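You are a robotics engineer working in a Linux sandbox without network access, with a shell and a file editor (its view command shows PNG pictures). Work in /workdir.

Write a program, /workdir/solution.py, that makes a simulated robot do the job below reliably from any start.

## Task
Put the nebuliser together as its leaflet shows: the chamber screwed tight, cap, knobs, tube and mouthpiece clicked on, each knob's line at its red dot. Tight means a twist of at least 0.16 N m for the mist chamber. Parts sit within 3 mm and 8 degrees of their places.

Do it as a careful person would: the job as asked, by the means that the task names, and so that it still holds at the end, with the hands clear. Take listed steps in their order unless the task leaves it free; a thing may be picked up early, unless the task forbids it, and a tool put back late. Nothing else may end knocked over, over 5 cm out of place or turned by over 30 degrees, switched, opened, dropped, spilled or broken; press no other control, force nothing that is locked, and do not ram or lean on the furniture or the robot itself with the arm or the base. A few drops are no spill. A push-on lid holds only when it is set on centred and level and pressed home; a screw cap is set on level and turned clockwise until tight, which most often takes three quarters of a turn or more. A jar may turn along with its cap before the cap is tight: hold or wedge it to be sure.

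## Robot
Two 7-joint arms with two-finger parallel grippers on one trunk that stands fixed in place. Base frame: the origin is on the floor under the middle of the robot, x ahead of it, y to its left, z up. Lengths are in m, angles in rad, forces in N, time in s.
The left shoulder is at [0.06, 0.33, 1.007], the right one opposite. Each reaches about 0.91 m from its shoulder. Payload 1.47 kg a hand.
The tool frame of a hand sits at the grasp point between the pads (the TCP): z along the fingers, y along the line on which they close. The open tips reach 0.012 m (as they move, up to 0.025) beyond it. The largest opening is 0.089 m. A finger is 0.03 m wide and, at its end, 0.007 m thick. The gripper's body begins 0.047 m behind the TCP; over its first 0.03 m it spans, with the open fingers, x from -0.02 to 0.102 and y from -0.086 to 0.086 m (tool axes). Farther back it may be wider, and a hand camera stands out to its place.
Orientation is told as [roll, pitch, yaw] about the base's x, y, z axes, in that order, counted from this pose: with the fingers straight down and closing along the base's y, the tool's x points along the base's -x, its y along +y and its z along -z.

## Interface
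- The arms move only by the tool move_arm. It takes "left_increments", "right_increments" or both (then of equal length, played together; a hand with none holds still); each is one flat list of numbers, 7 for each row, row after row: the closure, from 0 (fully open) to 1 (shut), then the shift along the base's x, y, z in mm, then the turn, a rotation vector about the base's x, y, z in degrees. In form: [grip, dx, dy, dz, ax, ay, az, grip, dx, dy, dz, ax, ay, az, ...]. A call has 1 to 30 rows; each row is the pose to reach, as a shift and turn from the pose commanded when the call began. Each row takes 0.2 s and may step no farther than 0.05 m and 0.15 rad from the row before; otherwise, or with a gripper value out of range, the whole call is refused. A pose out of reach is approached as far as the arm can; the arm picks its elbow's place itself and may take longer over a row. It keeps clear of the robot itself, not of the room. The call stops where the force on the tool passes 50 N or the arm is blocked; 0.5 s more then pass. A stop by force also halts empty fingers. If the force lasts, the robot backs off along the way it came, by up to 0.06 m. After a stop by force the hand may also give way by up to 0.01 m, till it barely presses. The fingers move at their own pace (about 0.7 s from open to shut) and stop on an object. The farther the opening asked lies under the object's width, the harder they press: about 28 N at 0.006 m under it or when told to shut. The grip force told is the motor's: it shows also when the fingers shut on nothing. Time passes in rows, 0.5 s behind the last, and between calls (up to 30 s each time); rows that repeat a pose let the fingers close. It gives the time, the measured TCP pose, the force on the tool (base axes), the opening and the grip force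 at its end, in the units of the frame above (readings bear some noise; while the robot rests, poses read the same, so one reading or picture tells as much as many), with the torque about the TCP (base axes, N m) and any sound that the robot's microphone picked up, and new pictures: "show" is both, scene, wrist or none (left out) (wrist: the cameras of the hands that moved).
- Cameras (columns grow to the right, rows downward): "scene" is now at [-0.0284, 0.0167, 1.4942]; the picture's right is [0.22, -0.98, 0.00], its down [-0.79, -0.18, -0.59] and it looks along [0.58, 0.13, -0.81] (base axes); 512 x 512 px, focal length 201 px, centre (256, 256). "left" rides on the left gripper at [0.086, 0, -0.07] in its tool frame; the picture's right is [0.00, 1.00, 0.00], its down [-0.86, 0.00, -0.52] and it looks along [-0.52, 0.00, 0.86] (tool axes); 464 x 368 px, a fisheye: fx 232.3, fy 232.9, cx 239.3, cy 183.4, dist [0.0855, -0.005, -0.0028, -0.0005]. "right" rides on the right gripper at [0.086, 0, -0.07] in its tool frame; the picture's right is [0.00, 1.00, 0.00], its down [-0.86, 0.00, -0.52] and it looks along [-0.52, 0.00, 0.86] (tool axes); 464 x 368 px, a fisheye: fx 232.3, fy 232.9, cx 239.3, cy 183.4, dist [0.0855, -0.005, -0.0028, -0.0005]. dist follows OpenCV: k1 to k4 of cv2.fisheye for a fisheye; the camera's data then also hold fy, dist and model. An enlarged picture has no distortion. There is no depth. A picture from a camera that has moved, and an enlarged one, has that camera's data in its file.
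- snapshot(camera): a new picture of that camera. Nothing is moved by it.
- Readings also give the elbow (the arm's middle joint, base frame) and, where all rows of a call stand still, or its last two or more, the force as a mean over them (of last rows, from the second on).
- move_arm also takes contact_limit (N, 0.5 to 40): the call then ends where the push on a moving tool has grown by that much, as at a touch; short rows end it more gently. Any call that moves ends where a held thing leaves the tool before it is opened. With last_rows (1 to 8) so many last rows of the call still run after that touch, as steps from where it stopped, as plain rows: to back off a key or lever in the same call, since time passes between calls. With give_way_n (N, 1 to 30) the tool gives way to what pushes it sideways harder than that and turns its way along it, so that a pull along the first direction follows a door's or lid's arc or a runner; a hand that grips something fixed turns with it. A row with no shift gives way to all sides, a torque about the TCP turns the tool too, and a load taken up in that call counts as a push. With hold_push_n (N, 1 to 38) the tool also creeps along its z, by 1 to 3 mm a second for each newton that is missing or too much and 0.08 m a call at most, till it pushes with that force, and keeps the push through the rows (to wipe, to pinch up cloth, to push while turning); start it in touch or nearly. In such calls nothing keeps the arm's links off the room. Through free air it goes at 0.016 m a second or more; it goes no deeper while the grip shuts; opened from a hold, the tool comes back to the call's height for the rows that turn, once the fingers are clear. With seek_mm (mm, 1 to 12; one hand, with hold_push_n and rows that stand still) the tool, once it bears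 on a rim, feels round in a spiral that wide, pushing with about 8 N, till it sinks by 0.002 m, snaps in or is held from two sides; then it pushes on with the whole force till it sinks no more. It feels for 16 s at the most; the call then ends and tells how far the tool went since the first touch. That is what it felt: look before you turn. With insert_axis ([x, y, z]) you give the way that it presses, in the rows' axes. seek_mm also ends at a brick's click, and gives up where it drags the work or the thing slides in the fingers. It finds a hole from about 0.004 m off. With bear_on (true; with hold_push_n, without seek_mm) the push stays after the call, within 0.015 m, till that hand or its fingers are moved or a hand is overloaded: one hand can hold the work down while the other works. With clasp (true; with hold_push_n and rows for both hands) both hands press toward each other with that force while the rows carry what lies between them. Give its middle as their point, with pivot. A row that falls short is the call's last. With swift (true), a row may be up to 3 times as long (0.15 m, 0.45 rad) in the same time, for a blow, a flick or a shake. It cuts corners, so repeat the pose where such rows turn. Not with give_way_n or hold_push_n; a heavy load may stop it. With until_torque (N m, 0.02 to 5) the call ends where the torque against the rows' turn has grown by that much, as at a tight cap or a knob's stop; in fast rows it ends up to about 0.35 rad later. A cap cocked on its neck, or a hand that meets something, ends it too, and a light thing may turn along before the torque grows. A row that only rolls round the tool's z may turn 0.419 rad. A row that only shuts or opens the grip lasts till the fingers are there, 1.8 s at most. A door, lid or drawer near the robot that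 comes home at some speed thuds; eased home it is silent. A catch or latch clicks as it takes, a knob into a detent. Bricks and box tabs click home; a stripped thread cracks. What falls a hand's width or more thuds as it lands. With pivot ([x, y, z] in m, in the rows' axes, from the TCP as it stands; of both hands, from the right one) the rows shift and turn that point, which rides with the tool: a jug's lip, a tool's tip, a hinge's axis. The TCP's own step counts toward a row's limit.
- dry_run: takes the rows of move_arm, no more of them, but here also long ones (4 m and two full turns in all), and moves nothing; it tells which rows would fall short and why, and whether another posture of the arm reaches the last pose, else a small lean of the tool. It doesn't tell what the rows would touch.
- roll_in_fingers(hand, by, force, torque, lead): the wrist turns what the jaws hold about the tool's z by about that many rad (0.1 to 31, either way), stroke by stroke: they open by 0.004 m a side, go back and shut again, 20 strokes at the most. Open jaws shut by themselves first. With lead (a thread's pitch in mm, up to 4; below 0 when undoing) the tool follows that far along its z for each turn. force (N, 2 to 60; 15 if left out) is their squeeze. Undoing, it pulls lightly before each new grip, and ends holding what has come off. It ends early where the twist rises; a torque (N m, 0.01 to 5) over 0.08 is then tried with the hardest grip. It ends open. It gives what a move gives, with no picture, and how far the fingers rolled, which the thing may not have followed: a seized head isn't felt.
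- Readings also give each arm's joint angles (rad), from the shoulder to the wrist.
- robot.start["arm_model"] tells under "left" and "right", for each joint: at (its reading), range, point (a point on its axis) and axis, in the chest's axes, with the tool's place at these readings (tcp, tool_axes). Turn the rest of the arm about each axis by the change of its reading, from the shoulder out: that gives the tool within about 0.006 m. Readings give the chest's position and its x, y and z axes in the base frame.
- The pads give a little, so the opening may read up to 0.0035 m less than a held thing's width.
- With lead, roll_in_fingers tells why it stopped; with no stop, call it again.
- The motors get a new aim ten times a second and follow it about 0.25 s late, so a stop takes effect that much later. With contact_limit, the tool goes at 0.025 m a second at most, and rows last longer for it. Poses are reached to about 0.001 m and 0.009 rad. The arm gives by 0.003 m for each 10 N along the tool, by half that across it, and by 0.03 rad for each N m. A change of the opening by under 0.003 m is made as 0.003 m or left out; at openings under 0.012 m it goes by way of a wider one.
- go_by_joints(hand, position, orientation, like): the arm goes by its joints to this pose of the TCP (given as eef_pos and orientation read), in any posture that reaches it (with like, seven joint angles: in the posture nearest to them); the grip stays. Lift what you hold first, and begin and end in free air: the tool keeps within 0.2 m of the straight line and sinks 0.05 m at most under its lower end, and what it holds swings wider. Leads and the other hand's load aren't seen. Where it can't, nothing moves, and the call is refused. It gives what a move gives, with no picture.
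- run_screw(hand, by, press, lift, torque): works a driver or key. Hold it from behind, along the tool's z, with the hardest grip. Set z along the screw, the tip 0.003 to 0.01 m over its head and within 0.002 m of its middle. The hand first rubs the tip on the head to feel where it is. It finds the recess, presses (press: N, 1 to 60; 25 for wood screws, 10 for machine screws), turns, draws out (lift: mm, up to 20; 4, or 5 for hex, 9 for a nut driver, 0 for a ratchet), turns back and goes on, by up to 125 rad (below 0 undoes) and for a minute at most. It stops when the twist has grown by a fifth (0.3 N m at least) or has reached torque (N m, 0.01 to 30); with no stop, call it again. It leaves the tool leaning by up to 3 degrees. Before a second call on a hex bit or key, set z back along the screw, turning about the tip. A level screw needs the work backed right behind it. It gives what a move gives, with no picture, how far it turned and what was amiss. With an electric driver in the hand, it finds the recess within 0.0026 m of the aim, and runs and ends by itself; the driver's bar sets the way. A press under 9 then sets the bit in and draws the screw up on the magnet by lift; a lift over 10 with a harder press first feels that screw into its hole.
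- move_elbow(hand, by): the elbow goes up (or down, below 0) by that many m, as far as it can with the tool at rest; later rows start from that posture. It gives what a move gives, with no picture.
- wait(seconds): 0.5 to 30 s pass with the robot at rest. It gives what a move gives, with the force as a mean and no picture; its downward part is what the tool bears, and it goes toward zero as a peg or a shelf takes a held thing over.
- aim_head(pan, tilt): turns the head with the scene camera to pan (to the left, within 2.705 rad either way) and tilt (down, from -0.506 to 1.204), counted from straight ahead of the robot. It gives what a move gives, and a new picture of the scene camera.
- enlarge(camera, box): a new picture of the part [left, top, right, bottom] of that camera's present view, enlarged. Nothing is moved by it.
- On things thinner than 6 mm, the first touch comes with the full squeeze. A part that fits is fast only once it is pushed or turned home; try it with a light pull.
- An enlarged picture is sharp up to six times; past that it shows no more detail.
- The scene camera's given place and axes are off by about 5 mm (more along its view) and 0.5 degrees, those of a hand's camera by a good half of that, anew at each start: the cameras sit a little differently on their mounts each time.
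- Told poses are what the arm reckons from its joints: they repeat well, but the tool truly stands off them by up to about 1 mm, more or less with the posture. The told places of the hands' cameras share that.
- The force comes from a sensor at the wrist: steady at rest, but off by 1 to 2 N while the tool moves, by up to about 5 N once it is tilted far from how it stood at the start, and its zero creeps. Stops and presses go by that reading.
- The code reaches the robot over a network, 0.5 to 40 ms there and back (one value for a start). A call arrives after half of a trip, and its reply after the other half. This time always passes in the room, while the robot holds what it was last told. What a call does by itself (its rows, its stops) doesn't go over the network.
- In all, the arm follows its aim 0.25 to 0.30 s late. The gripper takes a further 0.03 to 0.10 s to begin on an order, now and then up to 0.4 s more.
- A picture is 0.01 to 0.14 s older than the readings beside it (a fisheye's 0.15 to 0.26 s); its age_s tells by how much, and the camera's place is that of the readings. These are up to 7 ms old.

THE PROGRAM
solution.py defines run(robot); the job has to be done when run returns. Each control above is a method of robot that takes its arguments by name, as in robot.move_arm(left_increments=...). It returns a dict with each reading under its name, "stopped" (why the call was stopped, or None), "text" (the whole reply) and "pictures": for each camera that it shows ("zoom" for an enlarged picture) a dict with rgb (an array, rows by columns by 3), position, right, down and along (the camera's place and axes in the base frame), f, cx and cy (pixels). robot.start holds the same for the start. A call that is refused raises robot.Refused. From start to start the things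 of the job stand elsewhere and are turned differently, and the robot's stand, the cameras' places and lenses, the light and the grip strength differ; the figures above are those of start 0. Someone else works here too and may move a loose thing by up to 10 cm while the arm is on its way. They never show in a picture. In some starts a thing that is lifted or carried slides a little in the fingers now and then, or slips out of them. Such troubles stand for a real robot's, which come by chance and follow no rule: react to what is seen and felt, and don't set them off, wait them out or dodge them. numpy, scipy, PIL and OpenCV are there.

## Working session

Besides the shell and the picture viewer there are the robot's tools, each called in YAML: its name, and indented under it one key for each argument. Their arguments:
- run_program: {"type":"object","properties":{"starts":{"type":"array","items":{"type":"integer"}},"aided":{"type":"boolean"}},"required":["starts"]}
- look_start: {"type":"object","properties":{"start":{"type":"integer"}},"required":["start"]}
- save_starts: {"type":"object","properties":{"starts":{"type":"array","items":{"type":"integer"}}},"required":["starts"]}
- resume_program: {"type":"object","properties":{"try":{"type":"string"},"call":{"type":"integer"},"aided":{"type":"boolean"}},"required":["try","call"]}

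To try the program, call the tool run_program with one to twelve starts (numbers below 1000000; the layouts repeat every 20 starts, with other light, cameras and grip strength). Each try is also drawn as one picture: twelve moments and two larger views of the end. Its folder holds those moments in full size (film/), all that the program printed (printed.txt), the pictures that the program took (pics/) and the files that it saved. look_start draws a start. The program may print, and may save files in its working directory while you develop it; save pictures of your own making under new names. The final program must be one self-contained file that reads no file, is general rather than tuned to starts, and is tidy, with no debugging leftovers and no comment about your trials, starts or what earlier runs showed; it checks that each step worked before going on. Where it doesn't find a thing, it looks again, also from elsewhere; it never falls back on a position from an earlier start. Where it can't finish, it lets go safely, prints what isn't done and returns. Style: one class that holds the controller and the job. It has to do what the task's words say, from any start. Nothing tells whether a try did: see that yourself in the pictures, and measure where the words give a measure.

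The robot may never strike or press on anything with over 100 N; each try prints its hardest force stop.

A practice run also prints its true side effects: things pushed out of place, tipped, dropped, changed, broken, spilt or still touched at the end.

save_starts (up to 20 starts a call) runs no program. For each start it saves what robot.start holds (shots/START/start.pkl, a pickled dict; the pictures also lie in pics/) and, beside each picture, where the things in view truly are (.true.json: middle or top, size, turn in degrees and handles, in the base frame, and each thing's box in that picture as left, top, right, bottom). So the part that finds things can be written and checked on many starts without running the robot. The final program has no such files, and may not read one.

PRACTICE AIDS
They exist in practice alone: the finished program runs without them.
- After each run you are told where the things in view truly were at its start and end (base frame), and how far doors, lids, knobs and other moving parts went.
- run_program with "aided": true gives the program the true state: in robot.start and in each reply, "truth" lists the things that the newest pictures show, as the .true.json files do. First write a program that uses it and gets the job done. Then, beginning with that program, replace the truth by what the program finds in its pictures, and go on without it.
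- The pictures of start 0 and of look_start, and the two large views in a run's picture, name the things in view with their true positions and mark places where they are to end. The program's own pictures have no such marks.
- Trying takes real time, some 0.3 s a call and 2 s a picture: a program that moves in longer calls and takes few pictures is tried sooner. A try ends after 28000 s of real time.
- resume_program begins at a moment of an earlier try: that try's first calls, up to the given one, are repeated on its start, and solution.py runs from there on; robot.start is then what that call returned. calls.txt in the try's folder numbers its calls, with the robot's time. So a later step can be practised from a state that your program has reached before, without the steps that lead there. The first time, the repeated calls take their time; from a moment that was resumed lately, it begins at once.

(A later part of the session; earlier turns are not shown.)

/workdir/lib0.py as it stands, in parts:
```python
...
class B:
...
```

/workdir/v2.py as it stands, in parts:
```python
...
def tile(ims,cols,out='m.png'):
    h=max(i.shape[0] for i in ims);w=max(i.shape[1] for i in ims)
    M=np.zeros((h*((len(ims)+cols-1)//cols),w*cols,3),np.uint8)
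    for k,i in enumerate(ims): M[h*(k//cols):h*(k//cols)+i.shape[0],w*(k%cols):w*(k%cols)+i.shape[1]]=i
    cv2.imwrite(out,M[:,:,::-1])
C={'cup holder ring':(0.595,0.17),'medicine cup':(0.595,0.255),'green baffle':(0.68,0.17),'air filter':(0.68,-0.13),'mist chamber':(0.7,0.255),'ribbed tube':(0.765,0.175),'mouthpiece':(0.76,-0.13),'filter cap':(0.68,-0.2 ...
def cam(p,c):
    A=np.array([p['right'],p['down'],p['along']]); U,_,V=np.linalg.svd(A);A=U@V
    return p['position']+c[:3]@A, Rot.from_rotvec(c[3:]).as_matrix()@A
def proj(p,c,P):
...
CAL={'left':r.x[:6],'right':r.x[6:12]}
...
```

View /workdir/m.png

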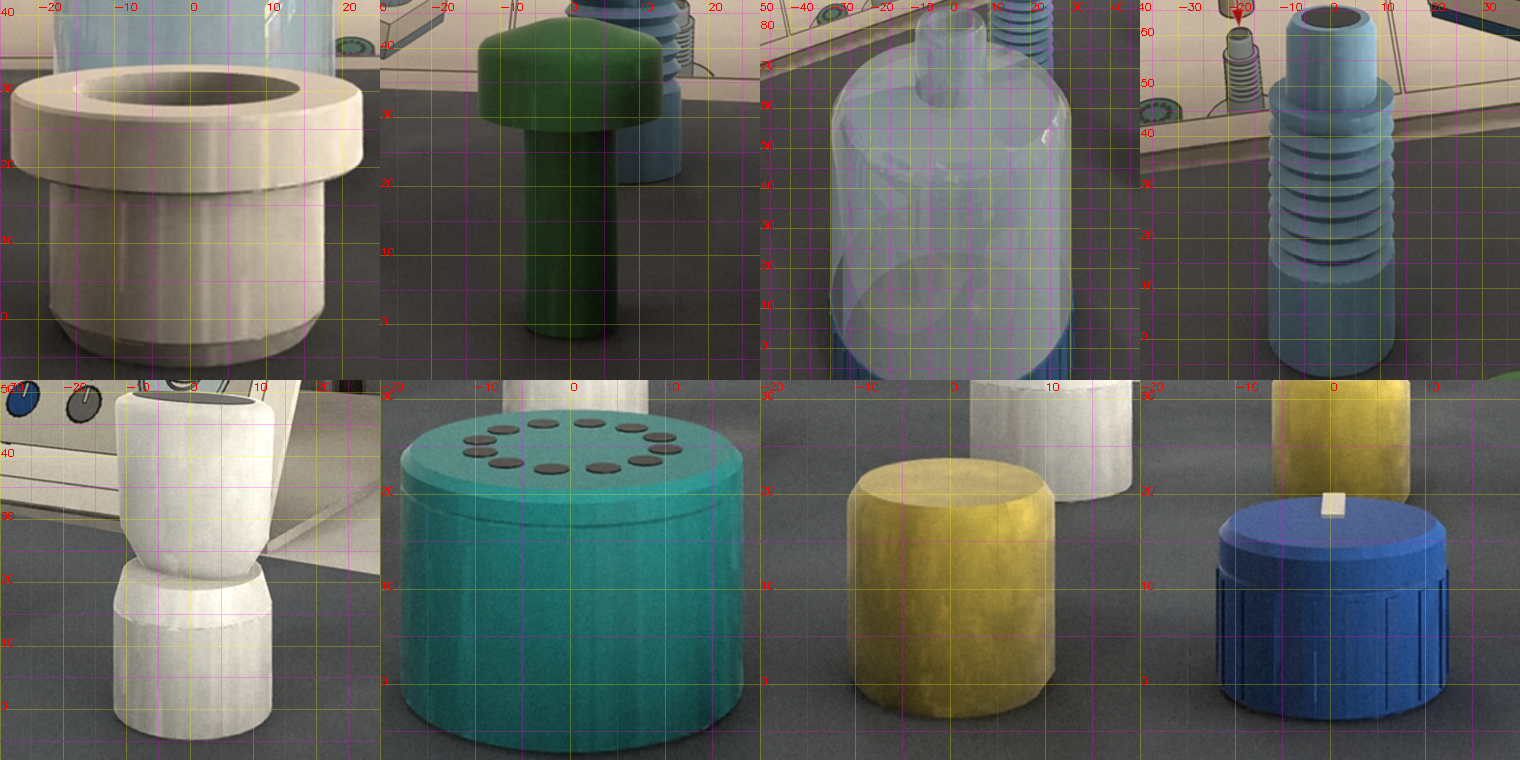

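View /workdir/m1.png

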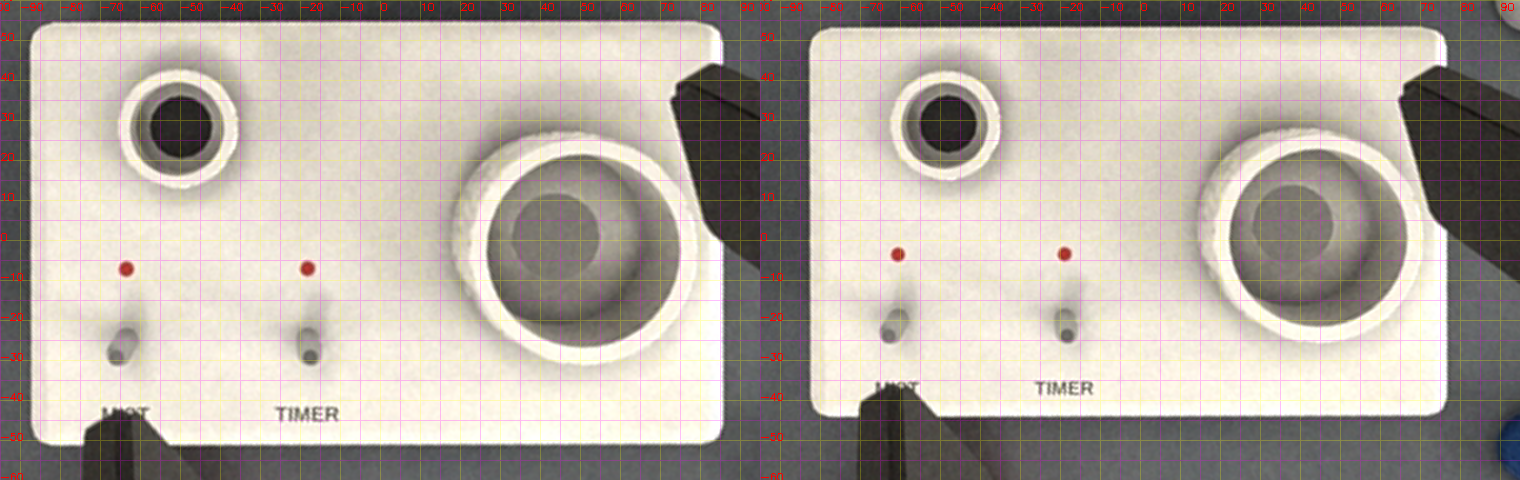

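```bash
cd /workdir; mkdir -p src; cat > src/a_geo.py <<'E'
from types import SimpleNamespace

import cv2
import numpy as np
from scipy.spatial.transform import Rotation

UP = np.array([0.0, 0.0, 1.0])


def unit(vector):
    return vector / np.maximum(np.linalg.norm(vector, axis=-1, keepdims=True), 1e-9)


def turn(axis, degrees):
    return Rotation.from_euler(axis, degrees, degrees=True).as_matrix()


def frame(origin=(0, 0, 0), axes=None):
    pose = np.eye(4)
    pose[:3, 3] = origin
    if axes is not None:
        pose[:3, :3] = axes
    return pose


def carry(pose, points):
    return np.asarray(points) @ pose[:3, :3].T + pose[:3, 3]


def nudged(pose, step):
    """The pose shifted by step[:3] and turned about its origin by the vector step[3:]."""
    return frame(pose[:3, 3] + step[:3], Rotation.from_rotvec(step[3:]).as_matrix() @ pose[:3, :3])


def lathe(profile, place=None, marked=(), clear=False):
    """A turned piece. Its (radius, height) profile runs outward, up and back in.

    marked lists the corners that show even where they are not on the outline.
    """
    profile = np.array(profile, float)
    low = profile[:, 1].min() - 1
    cells = np.rint((profile - [0, low]) * 10).astype(np.int32)
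    solid = np.zeros(cells.max(axis=0)[::-1] + 10, np.uint8)
    if not clear:
        cv2.fillPoly(solid, [cells], 1)
    place = np.eye(4) if place is None else place
    return SimpleNamespace(profile=profile, low=low, marked=marked, place=place,
                           back=np.linalg.inv(place), solid=cv2.erode(solid, np.ones((5, 5))) > 0)


def piece_edges(piece, eye, spacing):
    """Points and tangents of the edges that a turned piece shows to an eye."""
    eye = carry(piece.back, eye)
    reach, bearing = np.hypot(eye[0], eye[1]), np.arctan2(eye[1], eye[0])
    corners = piece.profile
    sides = np.diff(corners, axis=0)
    normals = unit(sides[:, ::-1] * [1, -1])
    points, tangents = [np.zeros((0, 3))], [np.zeros((0, 3))]
    for i in range(1, len(corners) - 1):
        radius, height = corners[i]
        angle = np.linspace(0, 2 * np.pi, max(20, int(2 * np.pi * radius / spacing)), endpoint=False)
        before, after = (n[0] * (reach * np.cos(angle - bearing) - radius) + n[1] * (eye[2] - height) > 0
                         for n in normals[i - 1:i + 1])
        if i in piece.marked:
            angle = angle[before | after]
        else:
            angle = angle[(before != after) & (normals[i - 1] @ sides[i] < 0)]
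        cos, sin = np.cos(angle), np.sin(angle)
        points.append(np.column_stack([radius * cos, radius * sin, np.full_like(cos, height)]))
        tangents.append(np.column_stack([-sin, cos, np.zeros_like(cos)]))
    for corner, side, normal in zip(corners, sides, normals):
        count = int(np.linalg.norm(side) / spacing)
        if normal[0] < 0.05 or not count:
            continue
        grazing = (corner[0] - normal[1] * (eye[2] - corner[1]) / normal[0]) / max(reach, 1e-6)
        if abs(grazing) >= 1:
            continue
        along = corner + np.outer((np.arange(count) + 0.5) / count, side)
        for angle in bearing + np.arccos(grazing) * np.array([-1, 1]):
            plane = np.array([[np.cos(angle), np.sin(angle), 0], UP])
            points.append(along @ plane)
            tangents.append(np.tile(unit(side) @ plane, (count, 1)))
    return carry(piece.place, np.vstack(points)), np.vstack(tangents) @ piece.place[:3, :3].T


def hidden(shape, points, eye):
    """Which points the shape hides from the eye, all in the shape's own frame."""
    rays = points[:, None] + unit(eye - points)[:, None] * np.arange(0.8, 90, 1.5)[:, None]
    blocked = np.zeros(len(points), bool)
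    for piece in shape:
        local = carry(piece.back, rays)
        rows = np.clip((local[..., 2] - piece.low) * 10 + 0.5, 0, piece.solid.shape[0] - 1)
        columns = np.clip(np.hypot(local[..., 0], local[..., 1]) * 10 + 0.5, 0, piece.solid.shape[1] - 1)
        blocked |= piece.solid[rows.astype(int), columns.astype(int)].any(axis=1)
    return blocked


def make_view(picture, mount, tool=None, opening=None):
    """A picture with its camera; mount is how the camera truly sits off its told place."""
    axes = np.column_stack([picture["right"], picture["down"], picture["along"]])
    told = frame(np.asarray(picture["position"]) * 1000, Rotation.from_matrix(axes).as_matrix())
    rgb = np.asarray(picture["rgb"], np.float32)
    return SimpleNamespace(rgb=cv2.GaussianBlur(rgb, (0, 0), 0.8), told=told, pose=told @ mount,
                           f=picture["f"], centre=np.array([picture["cx"], picture["cy"]]) - 0.5,
                           tool=tool, opening=opening)


def project(view, points, camera=None):
    local = carry(np.linalg.inv(view.pose if camera is None else camera), points)
    return local[..., :2] / np.maximum(local[..., 2:], 1) * view.f + view.centre


def sample(image, pixels):
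    flat = pixels.reshape(len(pixels), -1, 2).astype(np.float32)
    values = cv2.remap(image, flat, None, cv2.INTER_LINEAR, borderMode=cv2.BORDER_REPLICATE)
    return values.reshape(pixels.shape[:-1] + image.shape[2:])


def finger_reach(opening):
    """How far the fingertips stand beyond the TCP at this opening."""
    return np.interp(opening, [0, 20, 35, 50, 65, 78, 89], [25, 24.9, 24, 22.2, 19.2, 15.7, 12])


def in_sight(view, points):
    """Which points lie inside the picture and are not covered by the camera's own hand."""
    pixels = project(view, points)
    seen = ((pixels > 3) & (pixels < np.array(view.rgb.shape[1::-1]) - 4)).all(axis=1)
    if view.tool is not None:
        share = np.linspace(0, 0.85, 70)[:, None, None]
        x, y, z = np.moveaxis(carry(np.linalg.inv(view.tool), points + share * (view.pose[:3, 3] - points)), -1, 0)
        back, out = finger_reach(view.opening) + 1 - z, abs(y) - view.opening / 2
        seen &= ~((abs(x) < 17.5) & (back > 0) & (out > -1.5) & (out < 9 + 0.5 * back)).any(axis=0)
    return seen


def outline(view, shape, pose, spacing=1.0, covers=()):
    """The shape's visible edge points in its own frame, with their pixels and picture normals."""
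    eye = carry(np.linalg.inv(pose), view.pose[:3, 3])
    points, tangents = map(np.vstack, zip(*(piece_edges(piece, eye, spacing) for piece in shape)))
    keep = ~hidden(shape, points, eye) & in_sight(view, carry(pose, points))
    for cover, place in covers:
        back = np.linalg.inv(place)
        keep &= ~hidden(cover, carry(back @ pose, points), carry(back, view.pose[:3, 3]))
    points, tangents = points[keep], tangents[keep]
    pixels = project(view, carry(pose, points))
    along = unit(project(view, carry(pose, points + 0.05 * tangents)) - pixels)
    return points, pixels, along[:, ::-1] * [1, -1]


def nearest_edges(view, pixels, normals, window):
    """Offsets along the normals to the clearest colour edges nearby, and how clear these are."""
    span = int(np.ceil(window)) + 2
    steps = np.arange(-span, span + 0.1, 0.5)
    strip = pixels[:, None] + normals[:, None] * steps[:, None]
    sideways = (normals[:, ::-1] * [1, -1])[:, None]
    colours = sum(sample(view.rgb, strip + k * sideways) for k in (-1.5, 0, 1.5)) / 3
    slope = np.linalg.norm(colours[:, 2:] - colours[:, :-2], axis=2)
    left, middle, right = slope[:, :-2], slope[:, 1:-1], slope[:, 2:]
    steps = steps[2:-2]
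    merit = np.sqrt(middle) * np.exp(-0.5 * (steps / window) ** 2) * ((middle >= left) & (middle > right))
    best = np.arange(len(pixels)), merit.argmax(axis=1)
    bend = np.minimum(left[best] - 2 * middle[best] + right[best], -1e-6)
    offsets = steps[best[1]] + np.clip(0.25 * (left[best] - right[best]) / bend, -0.25, 0.25)
    return offsets, np.clip((middle[best] - 2) / 6, 0, 1) * (merit[best] > 0)


def edge_rows(view, shape, pose, window, covers=()):
    """Weighted linear equations for a step of the shape's pose and one of the camera's mount."""
    points, pixels, normals = outline(view, shape, pose, covers=covers)
    if len(points) < 12:
        return np.zeros((0, 12)), np.zeros(0), np.zeros(0)
    scale = view.f / np.linalg.norm(carry(pose, points.mean(axis=0)) - view.pose[:3, 3])
    window = max(window * scale, 1.5)
    offsets, clarity = nearest_edges(view, pixels, normals, window)
    steps = np.diag([1e-2] * 3 + [1e-4] * 3)
    moved = [project(view, carry(nudged(pose, step), points)) for step in steps]
    moved += [project(view, carry(pose, points), view.pose @ nudged(np.eye(4), step)) for step in steps]
    slopes = ((np.array(moved) - pixels) * normals).sum(axis=2).T / np.tile(np.diag(steps), 2)
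    weights = np.sqrt(clarity) / (1 + (2 * offsets / window) ** 2) / np.hypot(1.0, 0.15 * scale)
    return slopes * weights[:, None], offsets * weights, clarity * (abs(offsets) < max(0.35 * scale, 1.0))


def fit_pose(views, shape, guess, slack, covers=(), windows=(1.5, 1.0, 0.7, 0.5, 0.4, 0.4)):
    """Lay the shape's edges on those in the views; returns the pose and the share that agrees.

    The columns of slack are the ways in which, and how far, the guess may be wrong.
    """
    slack = np.diag(slack) if np.ndim(slack) == 1 else slack
    amounts, pose, share = np.zeros(slack.shape[1]), guess, 0.0
    for window in windows:
        slopes, offsets, agree = map(np.concatenate, zip(*(edge_rows(v, shape, pose, window, covers) for v in views)))
        if not len(offsets):
            return pose, 0.0
        slopes = slopes[:, :6] @ slack
        amounts += np.linalg.solve(slopes.T @ slopes + np.eye(len(amounts)), slopes.T @ offsets - amounts)
        pose, share = nudged(guess, slack @ amounts), agree.mean()
    return pose, share
E
cat > g1.py <<'E'
exec(open('src/a_geo.py').read())
import pickle,json
from scipy.spatial import cKDTree
from v2 import L,CAL,C,tile
P=dict(top=52,dotx=-7.5,d1=64,d2=18,dr=1.9,shx=-26,shr=3,shh=64,sht=1.8,sx=28,sy=51,sr=14.8,sri=11.8,sh=59,sd=8,sdz=52,wx=0,wy=-46,wr=26.5,wri=23,wh=68,wd=12,wdz=38,
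 cr0=16,cr1=18,cz=21,cr=23,ch=31,cri=15,cpr=1.8,cph=22,
 br0=6.7,bz0=30,br=13.3,bz1=40,br2=7,bz2=43,
 mr=30.3,mz0=10,mr1=30,mz1=57,mr2=27,mz2=63,mr3=9,mr4=7.5,mr5=6,mh=80,
 tr=12.5,tz=48,tr1=9,tr2=7.5,tr3=6,th=63,
 pr=12.5,pz=16,pr1=11,pz1=22,pt=-12,px=0,pzz=20,pe=0.55,pa0=10,pa1=13,pb1=8,pa2=14,pb2=26,pa3=13,pb3=28,pa4=11,pe2=0.5,
 kr=18,kh=25,kc=1.2,fr=11,fh=21,fc=1.3,nr=12,nh=17,nc=1.2)
def shapes(P):
    p=SimpleNamespace(**P); S={}
    disc=lambda r,z,pl:lathe([(r+.01,z),(r,z),(0,z)],pl,marked=(1,))
    S['base']=[disc(p.dr,p.top+.2,frame((p.dotx,y,0))) for y in(p.d1,p.d2)]+[lathe([(0,p.top),(p.shr,p.top),(p.shr,p.shh-2),(p.sht,p.shh),(0,p.shh)],frame((p.shx,y,0))) for y in(p.d1,p.d2)]+[
      lathe([(p.sr,p.top),(p.sr,p.sh),(p.sri,p.sh),(p.sri,p.sdz),(p.sd,p.sdz),(0,p.sdz),(0,40)],frame((p.sx,p.sy,0)),marked=(1,2,4)),
      lathe([(p.wr,p.top),(p.wr,p.wh),(p.wri,p.wh),(p.wri,p.wdz),(p.wd,p.wdz),(0,p.wdz),(0,30),(p.wr,30)],frame((p.wx,p.wy,0)),marked=(2,4))]
    S['medicine cup']=[lathe([(0,0),(p.cr0,0),(p.cr1,2),(p.cr1,p.cz),(p.cr,p.cz),(p.cr,p.ch),(p.cri,p.ch),(p.cri,3),(3,3),(3,p.cph-2),(p.cpr,p.cph),(0,p.cph)],marked=(6,10))]
    S['green baffle']=[lathe([(0,0),(p.br0,0),(p.br0,p.bz0),(p.br,p.bz0),(p.br,p.bz1),(p.br2,p.bz2),(0,44)])]
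    S['mist chamber']=[lathe([(0,0),(p.mr,0),(p.mr,p.mz0),(p.mr1,p.mz0+.3),(p.mr1,p.mz1),(p.mr2,p.mz2),(p.mr3,p.mz2),(p.mr3,p.mh-1.5),(p.mr4,p.mh),(p.mr5,p.mh),(0,p.mh)],marked=(2,9))]
    S['ribbed tube']=[lathe([(0,0),(p.tr,0),(p.tr,p.tz),(p.tr1,p.tz),(p.tr1,p.th-1.5),(p.tr2,p.th),(p.tr3,p.th),(0,p.th)],marked=(6,))]
    S['mouthpiece']=[lathe([(0,0),(p.pr,0),(p.pr,p.pz),(p.pr1,p.pz1),(0,p.pz1)]),lathe([(0,0),(p.pa0,0),(p.pa1,p.pb1),(p.pa2,p.pb2),(p.pa3,p.pb3),(0,p.pb3)],frame((p.px,0,p.pzz),turn('y',p.pt)@np.diag([p.pe,1,1]))),disc(p.pa4,p.pb3+.2,frame((p.px,0,p.pzz),turn('y',p.pt)@np.diag([p.pe2,1,1])))]
    can=lambda r,h,c,c0=0.01:[lathe([(0,0),(r-c0,0),(r,c0),(r,h-c),(r-c,h),(0,h)])]
    S['filter cap']=can(p.kr,p.kh,p.kc);S['air filter']=can(p.fr,p.fh,p.fc,p.fc);S['mist knob']=S['timer knob']=can(p.nr,p.nh,p.nc)
    return S
C['base']=(0.69,0.02)
POSE={n:frame((c[0]*1000,c[1]*1000,750.8)) for n,c in C.items()}
M={h:nudged(np.eye(4),np.r_[c[:3]*1000,-c[3:]]) for h,c in CAL.items()}
V=[]
for i,(t,h,p) in enumerate(L):
    n=t.replace('side ',''); n='base' if n in('well','socket') else n
    if 'ring' in n: continue
    v=make_view(p,M[h]); v.tool=v.told@np.linalg.inv(frame((86,0,-70),np.array([[0,1,0],[-.857,0,-.5155],[-.5155,0,.857]]).T)); v.opening=89; V.append((n,h,v,i))
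def draw(v,S,pose):
    im=cv2.resize(v.rgb.astype(np.uint8),None,fx=2,fy=2)
    for u in outline(v,S,pose)[1]: cv2.circle(im,tuple(np.rint((u*2+.5)*8).astype(int)),12,(255,0,255),-1,cv2.LINE_AA,3)
    return cv2.resize(im,(380,380),interpolation=cv2.INTER_AREA)
K=list(P);P0=dict(P)
sig=np.array([0.05 if k.startswith('pe') else 4 if k=='pt' else 1.0 for k in K]+[3,3,3,.005,.005,.005]*2)
for win in (2.5,2,1.5,1,1,.7,.5,.5):
    S=shapes(P); SS=[shapes({**P,k:P[k]+0.02*sig[j]}) for j,k in enumerate(K)]
    A=[];B=[];sh=[]
    for n,h,v,i in V:
        v.pose=v.told@M[h]
        pts,px,nr=outline(v,S[n],POSE[n]); sc=v.f/np.linalg.norm(carry(POSE[n],pts.mean(0))-v.pose[:3,3]); w=max(win*sc,1.5)
        off,cl=nearest_edges(v,px,nr,w); wt=np.sqrt(cl)/(1+(2*off/w)**2)/np.hypot(1,.15*sc)
        sl,o,ag=edge_rows(v,S[n],POSE[n],win); J=np.zeros((len(o),len(K)+12)); c=len(K)+6*(h=='right'); J[:,c:c+6]=sl[:,6:]
        eye=carry(np.linalg.inv(POSE[n]),v.pose[:3,3])
        for j,S2 in enumerate(SS):
            if all(np.array_equal(a.profile,b.profile) and np.array_equal(a.place,b.place) for a,b in zip(S[n],S2[n])): continue
            q=np.vstack([piece_edges(pc,eye,1.0)[0] for pc in S2[n]]); d,ix=cKDTree(q).query(pts)
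            J[:,j]=((project(v,carry(POSE[n],q[ix]))-px)*nr).sum(1)/(0.02*sig[j])*wt*(d<0.15)
        A.append(J);B.append(o);sh.append(round(float(ag.mean()),2))
    A=np.vstack(A)*sig;B=np.concatenate(B)
    x=np.linalg.solve(A.T@A+np.eye(len(sig))*3,A.T@B)*sig
    for j,k in enumerate(K):P[k]+=x[j]
    M['left']=M['left']@nudged(np.eye(4),x[-12:-6]);M['right']=M['right']@nudged(np.eye(4),x[-6:])
print({k:round(float(v),2) for k,v in P.items()}); print([(V[j][3],s) for j,s in enumerate(sh)]); print([np.round(m[:3,3],2) for m in M.values()])
S=shapes(P); pickle.dump(M,open('M2.pkl','wb'))
tile([draw(v,S[n],POSE[n]) for n,h,v,i in V if i in(5,6,7,11,14,18,21,26,27,39,40,3)],4)
E
time python3 g1.py
```

```text
{'top': 52.19, 'dotx': -7.49, 'd1': 64.08, 'd2': 18.21, 'dr': 1.84, 'shx': -25.47, 'shr': 3.01, 'shh': 63.5, 'sht': 2.22, 'sx': 28.37, 'sy': 50.02, 'sr': 14.39, 'sri': 11.29, 'sh': 60.21, 'sd': 7.8, 'sdz': 52.76, 'wx': 0.55, 'wy': -44.52, 'wr': 26.36, 'wri': 22.3, 'wh': 68.24, 'wd': 10.92, 'wdz': 52.8, 'cr0': 16.22, 'cr1': 17.44, 'cz': 22.35, 'cr': 23.21, 'ch': 30.78, 'cri': 14.72, 'cpr': 2.12, 'cph': 25.64, 'br0': 6.61, 'bz0': 31.44, 'br': 13.65, 'bz1': 39.47, 'br2': 7.53, 'bz2': 43.57, 'mr': 29.94, 'mz0': 8.07, 'mr1': 30.16, 'mz1': 56.52, 'mr2': 26.84, 'mz2': 64.55, 'mr3': 9.04, 'mr4': 8.73, 'mr5': 5.79, 'mh': 80.46, 'tr': 12.58, 'tz': 48.82, 'tr1': 9.03, 'tr2': 7.68, 'tr3': 5.89, 'th': 63.85, 'pr': 12.63, 'pz': 18.03, 'pr1': 11.48, 'pz1': 22.09, 'pt': -16.78, 'px': 1.96, 'pzz': 22.65, 'pe': 0.43, 'pa0': 11.15, 'pa1': 13.95, 'pb1': 7.68, 'pa2': 14.33, 'pb2': 24.95, 'pa3': 13.46, 'pb3': 26.03, 'pa4': 10.43, 'pe2': 0.45, 'kr': 17.98, 'kh': 25.61, 'kc': 1.76, 'fr': 10.99, 'fh': 21.9, 'fc': 2.14, 'nr': 12.08, 'nh': 18.1, 'nc': 3.16}
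[(1, 0.75), (2, 0.82), (3, 0.39), (4, 0.73), (5, 0.81), (6, 0.35), (7, 0.43), (8, 0.84), (9, 0.93), (10, 0.57), (11, 0.84), (14, 0.5), (15, 0.67), (16, 0.56), (17, 0.52), (18, 0.43), (19, 0.71), (20, 0.16), (21, 0.66), (22, 0.93), (23, 0.81), (24, 0.8), (25, 0.93), (26, 0.84), (27, 0.8), (28, 0.91), (29, 0.73), (30, 0.79), (31, 0.91), (32, 0.88), (33, 0.7), (34, 0.97), (35, 0.82), (36, 0.84), (37, 0.23), (38, 0.78), (39, 0.32), (40, 0.52), (41, 0.43), (42, 0.99), (43, 0.56), (44, 0.96), (45, 0.97), (46, 1.0), (47, 0.94), (48, 0.85), (49, 0.93), (50, 0.96), (51, 0.83), (52, 0.91), (53, 0.94), (54, 0.86), (55, 0.89), (56, 0.93), (57, 0.8), (58, 0.86), (59, 0.93), (60, 0.61), (61, 0.84)]
[array([-1.44, -0.03,  1.43]), array([-4.26, -1.12,  2.1 ])]
real	0m18.571s
user	0m19.118s
sys	0m0.428s
```

View /workdir/m.png

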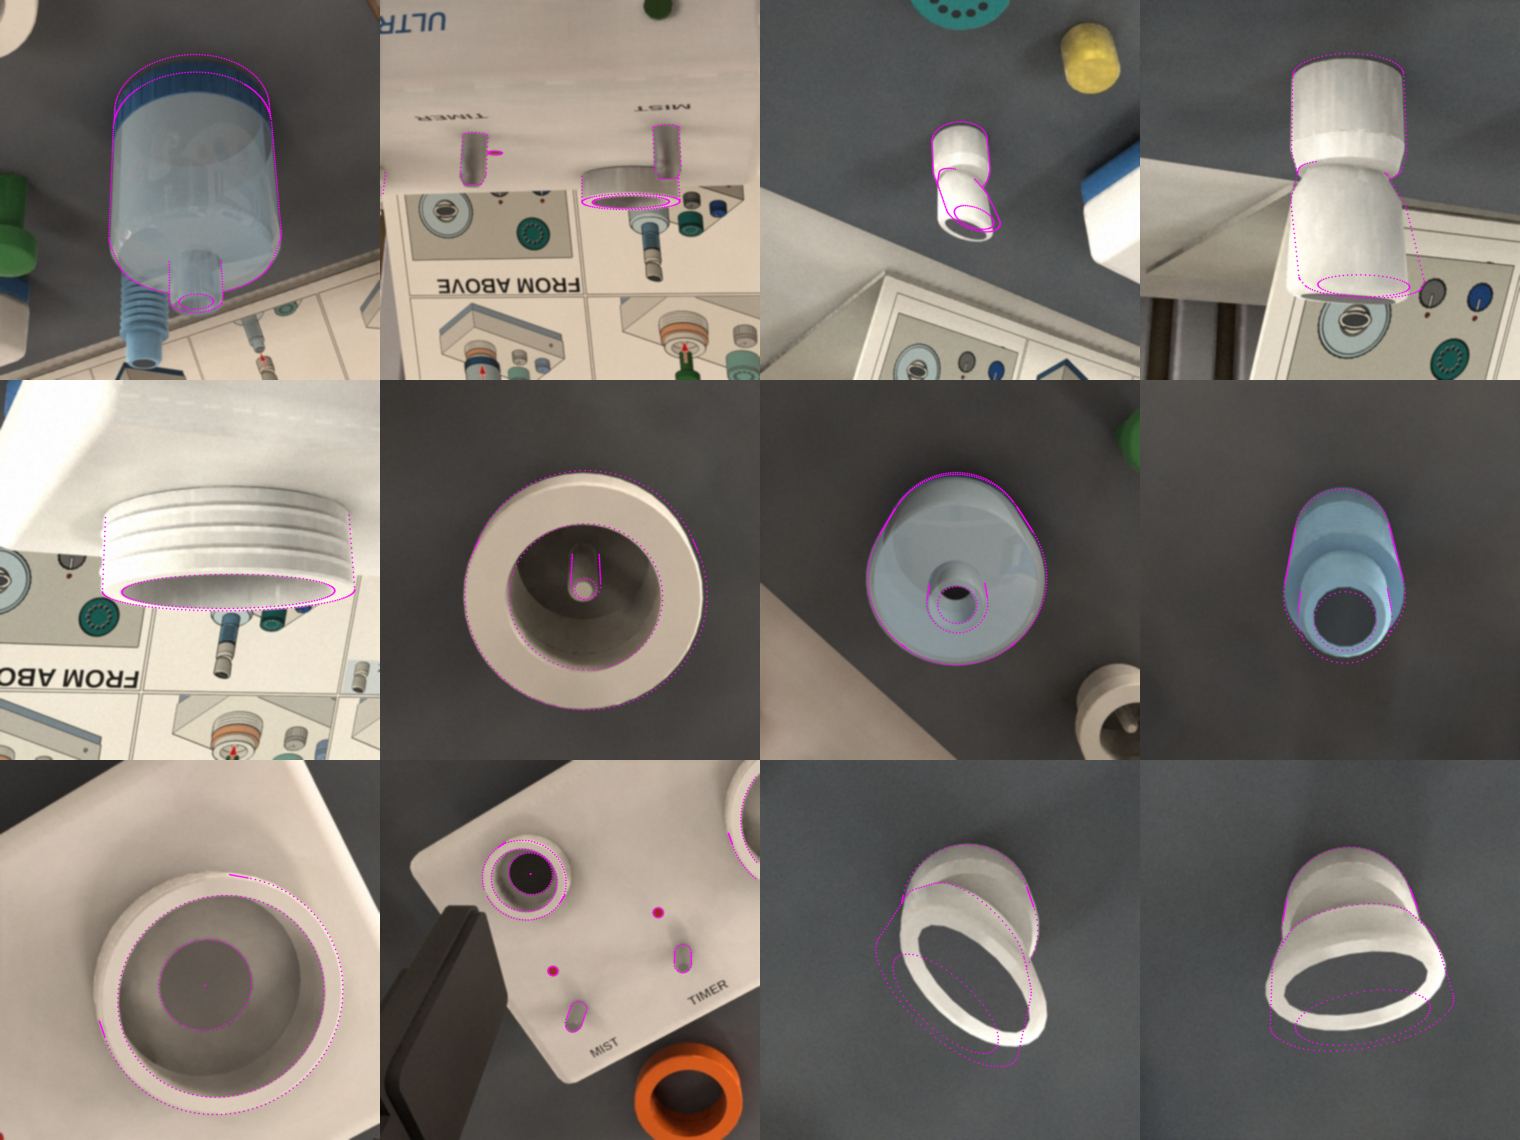

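```bash
cd /workdir; python3 - <<'E'
s=open('g1.py').read()
s=s.replace("def shapes(P):","""P.update(wdz=52.3,wd=11,wri=22.3,wy=-45,sy=50,sh=60,sri=11.3,sr=14.4,mz0=14,pt=-8,px=2,pzz=21,pa0=10,pb2=27,pb3=28,cph=25,mz2=64,rr=26,rh=15,rri=18,rz=5,rr0=22,rzi=0)
def shapes(P):""")
s=s.replace("    S['green baffle']","    S['cup holder ring']=[lathe([(p.rri,5),(p.rri,p.rzi),(p.rr0-1,0),(p.rr0,1),(p.rr0,p.rz),(p.rr,p.rz),(p.rr,p.rh),(p.rri,p.rh),(p.rri,5)],marked=(7,))]\n    S['green baffle']")
s=s.replace("V=[]\n","""V=[]
for f in('runs/003_start2/pics/011_zoom','runs/004_start7/pics/008_zoom'):
    p=json.load(open(f+'.json'));p['rgb']=cv2.imread(f+'.png')[:,:,::-1]; L.append(('cup holder ring','left',p))
""").replace("if 'ring' in n:","if 'ring' in n and i<60:")
s=s.replace("v.opening=89;","v.opening=89; v.d=np.zeros(3);").replace("v.pose=v.told@M[h]\n","v.pose=frame(v.d)@v.told@M[h]\n")
s=s.replace("J=np.zeros((len(o),len(K)+12));","J=np.zeros((len(o),len(sig))); c=len(K)+12+3*len(A); J[:,c:c+3]=-sl[:,:3];")
s=s.replace(".005,.005,.005]*2)",".005,.005,.005]*2+[.6]*(3*len(V)-3)+[4]*3)")
s=s.replace("np.eye(len(sig))*3,A.T@B)*sig","np.eye(len(sig))*1,A.T@B-np.r_[np.zeros(len(K)+12),np.concatenate([v[2].d for v in V])]/sig)*sig\n    for j,v in enumerate(V): v[2].d+=x[len(K)+12+3*j:][:3]\n    x=x[:len(K)+12]")
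s=s.replace("for win in (2.5,2,1.5,1,1,.7,.5,.5)","for win in (3,3,2.5,2.5,2,2,1.5,1.5,1,1,.7,.7,.5,.5,.5)").replace("(5,6,7,11,14,18,21,26,27,39,40,3)","(6,7,39,40,3,19,62,63)")
open('g1.py','w').write(s)
E
time python3 g1.py
```

```text
{'top': 52.1, 'dotx': -7.58, 'd1': 64.4, 'd2': 18.31, 'dr': 1.87, 'shx': -25.58, 'shr': 3.03, 'shh': 63.34, 'sht': 2.33, 'sx': 28.49, 'sy': 50.25, 'sr': 14.49, 'sri': 11.37, 'sh': 60.14, 'sd': 7.86, 'sdz': 52.76, 'wx': 0.46, 'wy': -44.83, 'wr': 26.5, 'wri': 22.43, 'wh': 68.21, 'wd': 10.98, 'wdz': 52.63, 'cr0': 16.2, 'cr1': 18.07, 'cz': 22.39, 'cr': 23.0, 'ch': 30.99, 'cri': 14.93, 'cpr': 1.98, 'cph': 26.8, 'br0': 6.64, 'bz0': 31.16, 'br': 13.47, 'bz1': 40.58, 'br2': 5.68, 'bz2': 43.93, 'mr': 30.26, 'mz0': 14.04, 'mr1': 30.07, 'mz1': 58.09, 'mr2': 26.89, 'mz2': 62.4, 'mr3': 8.95, 'mr4': 8.12, 'mr5': 5.94, 'mh': 80.11, 'tr': 12.55, 'tz': 47.6, 'tr1': 8.98, 'tr2': 6.62, 'tr3': 5.99, 'th': 62.67, 'pr': 12.64, 'pz': 15.82, 'pr1': 11.18, 'pz1': 21.82, 'pt': -3.3, 'px': 0.7, 'pzz': 21.08, 'pe': 0.53, 'pa0': 9.9, 'pa1': 13.03, 'pb1': 6.22, 'pa2': 14.3, 'pb2': 23.64, 'pa3': 11.55, 'pb3': 28.13, 'pa4': 11.7, 'pe2': 0.52, 'kr': 18.1, 'kh': 24.74, 'kc': 1.09, 'fr': 10.98, 'fh': 21.41, 'fc': 1.78, 'nr': 12.07, 'nh': 16.65, 'nc': 1.05, 'rr': 25.74, 'rh': 14.68, 'rri': 18.36, 'rz': 5.2, 'rr0': 22.25, 'rzi': 0.63}
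[(1, 0.96), (2, 0.94), (3, 0.92), (4, 0.92), (5, 0.83), (6, 0.76), (7, 0.81), (8, 0.98), (9, 0.92), (10, 0.97), (11, 0.9), (14, 0.98), (15, 0.99), (16, 0.87), (17, 0.96), (18, 0.9), (19, 0.95), (20, 1.0), (21, 0.99), (22, 0.95), (23, 0.84), (24, 0.94), (25, 0.97), (26, 0.81), (27, 0.86), (28, 0.94), (29, 0.78), (30, 0.87), (31, 0.91), (32, 0.82), (33, 0.83), (34, 0.97), (35, 0.8), (36, 0.84), (37, 1.0), (38, 1.0), (39, 0.81), (40, 0.93), (41, 0.99), (42, 0.99), (43, 0.99), (44, 0.98), (45, 1.0), (46, 1.0), (47, 0.94), (48, 0.84), (49, 0.93), (50, 0.96), (51, 0.84), (52, 0.92), (53, 0.95), (54, 0.83), (55, 0.92), (56, 0.94), (57, 0.81), (58, 0.86), (59, 0.93), (60, 0.66), (61, 0.89), (62, 0.96), (63, 0.99)]
[array([-1.83, -0.44,  0.48]), array([-4.23, -1.24,  1.17])]
real	0m36.835s
user	0m37.461s
sys	0m1.372s
```

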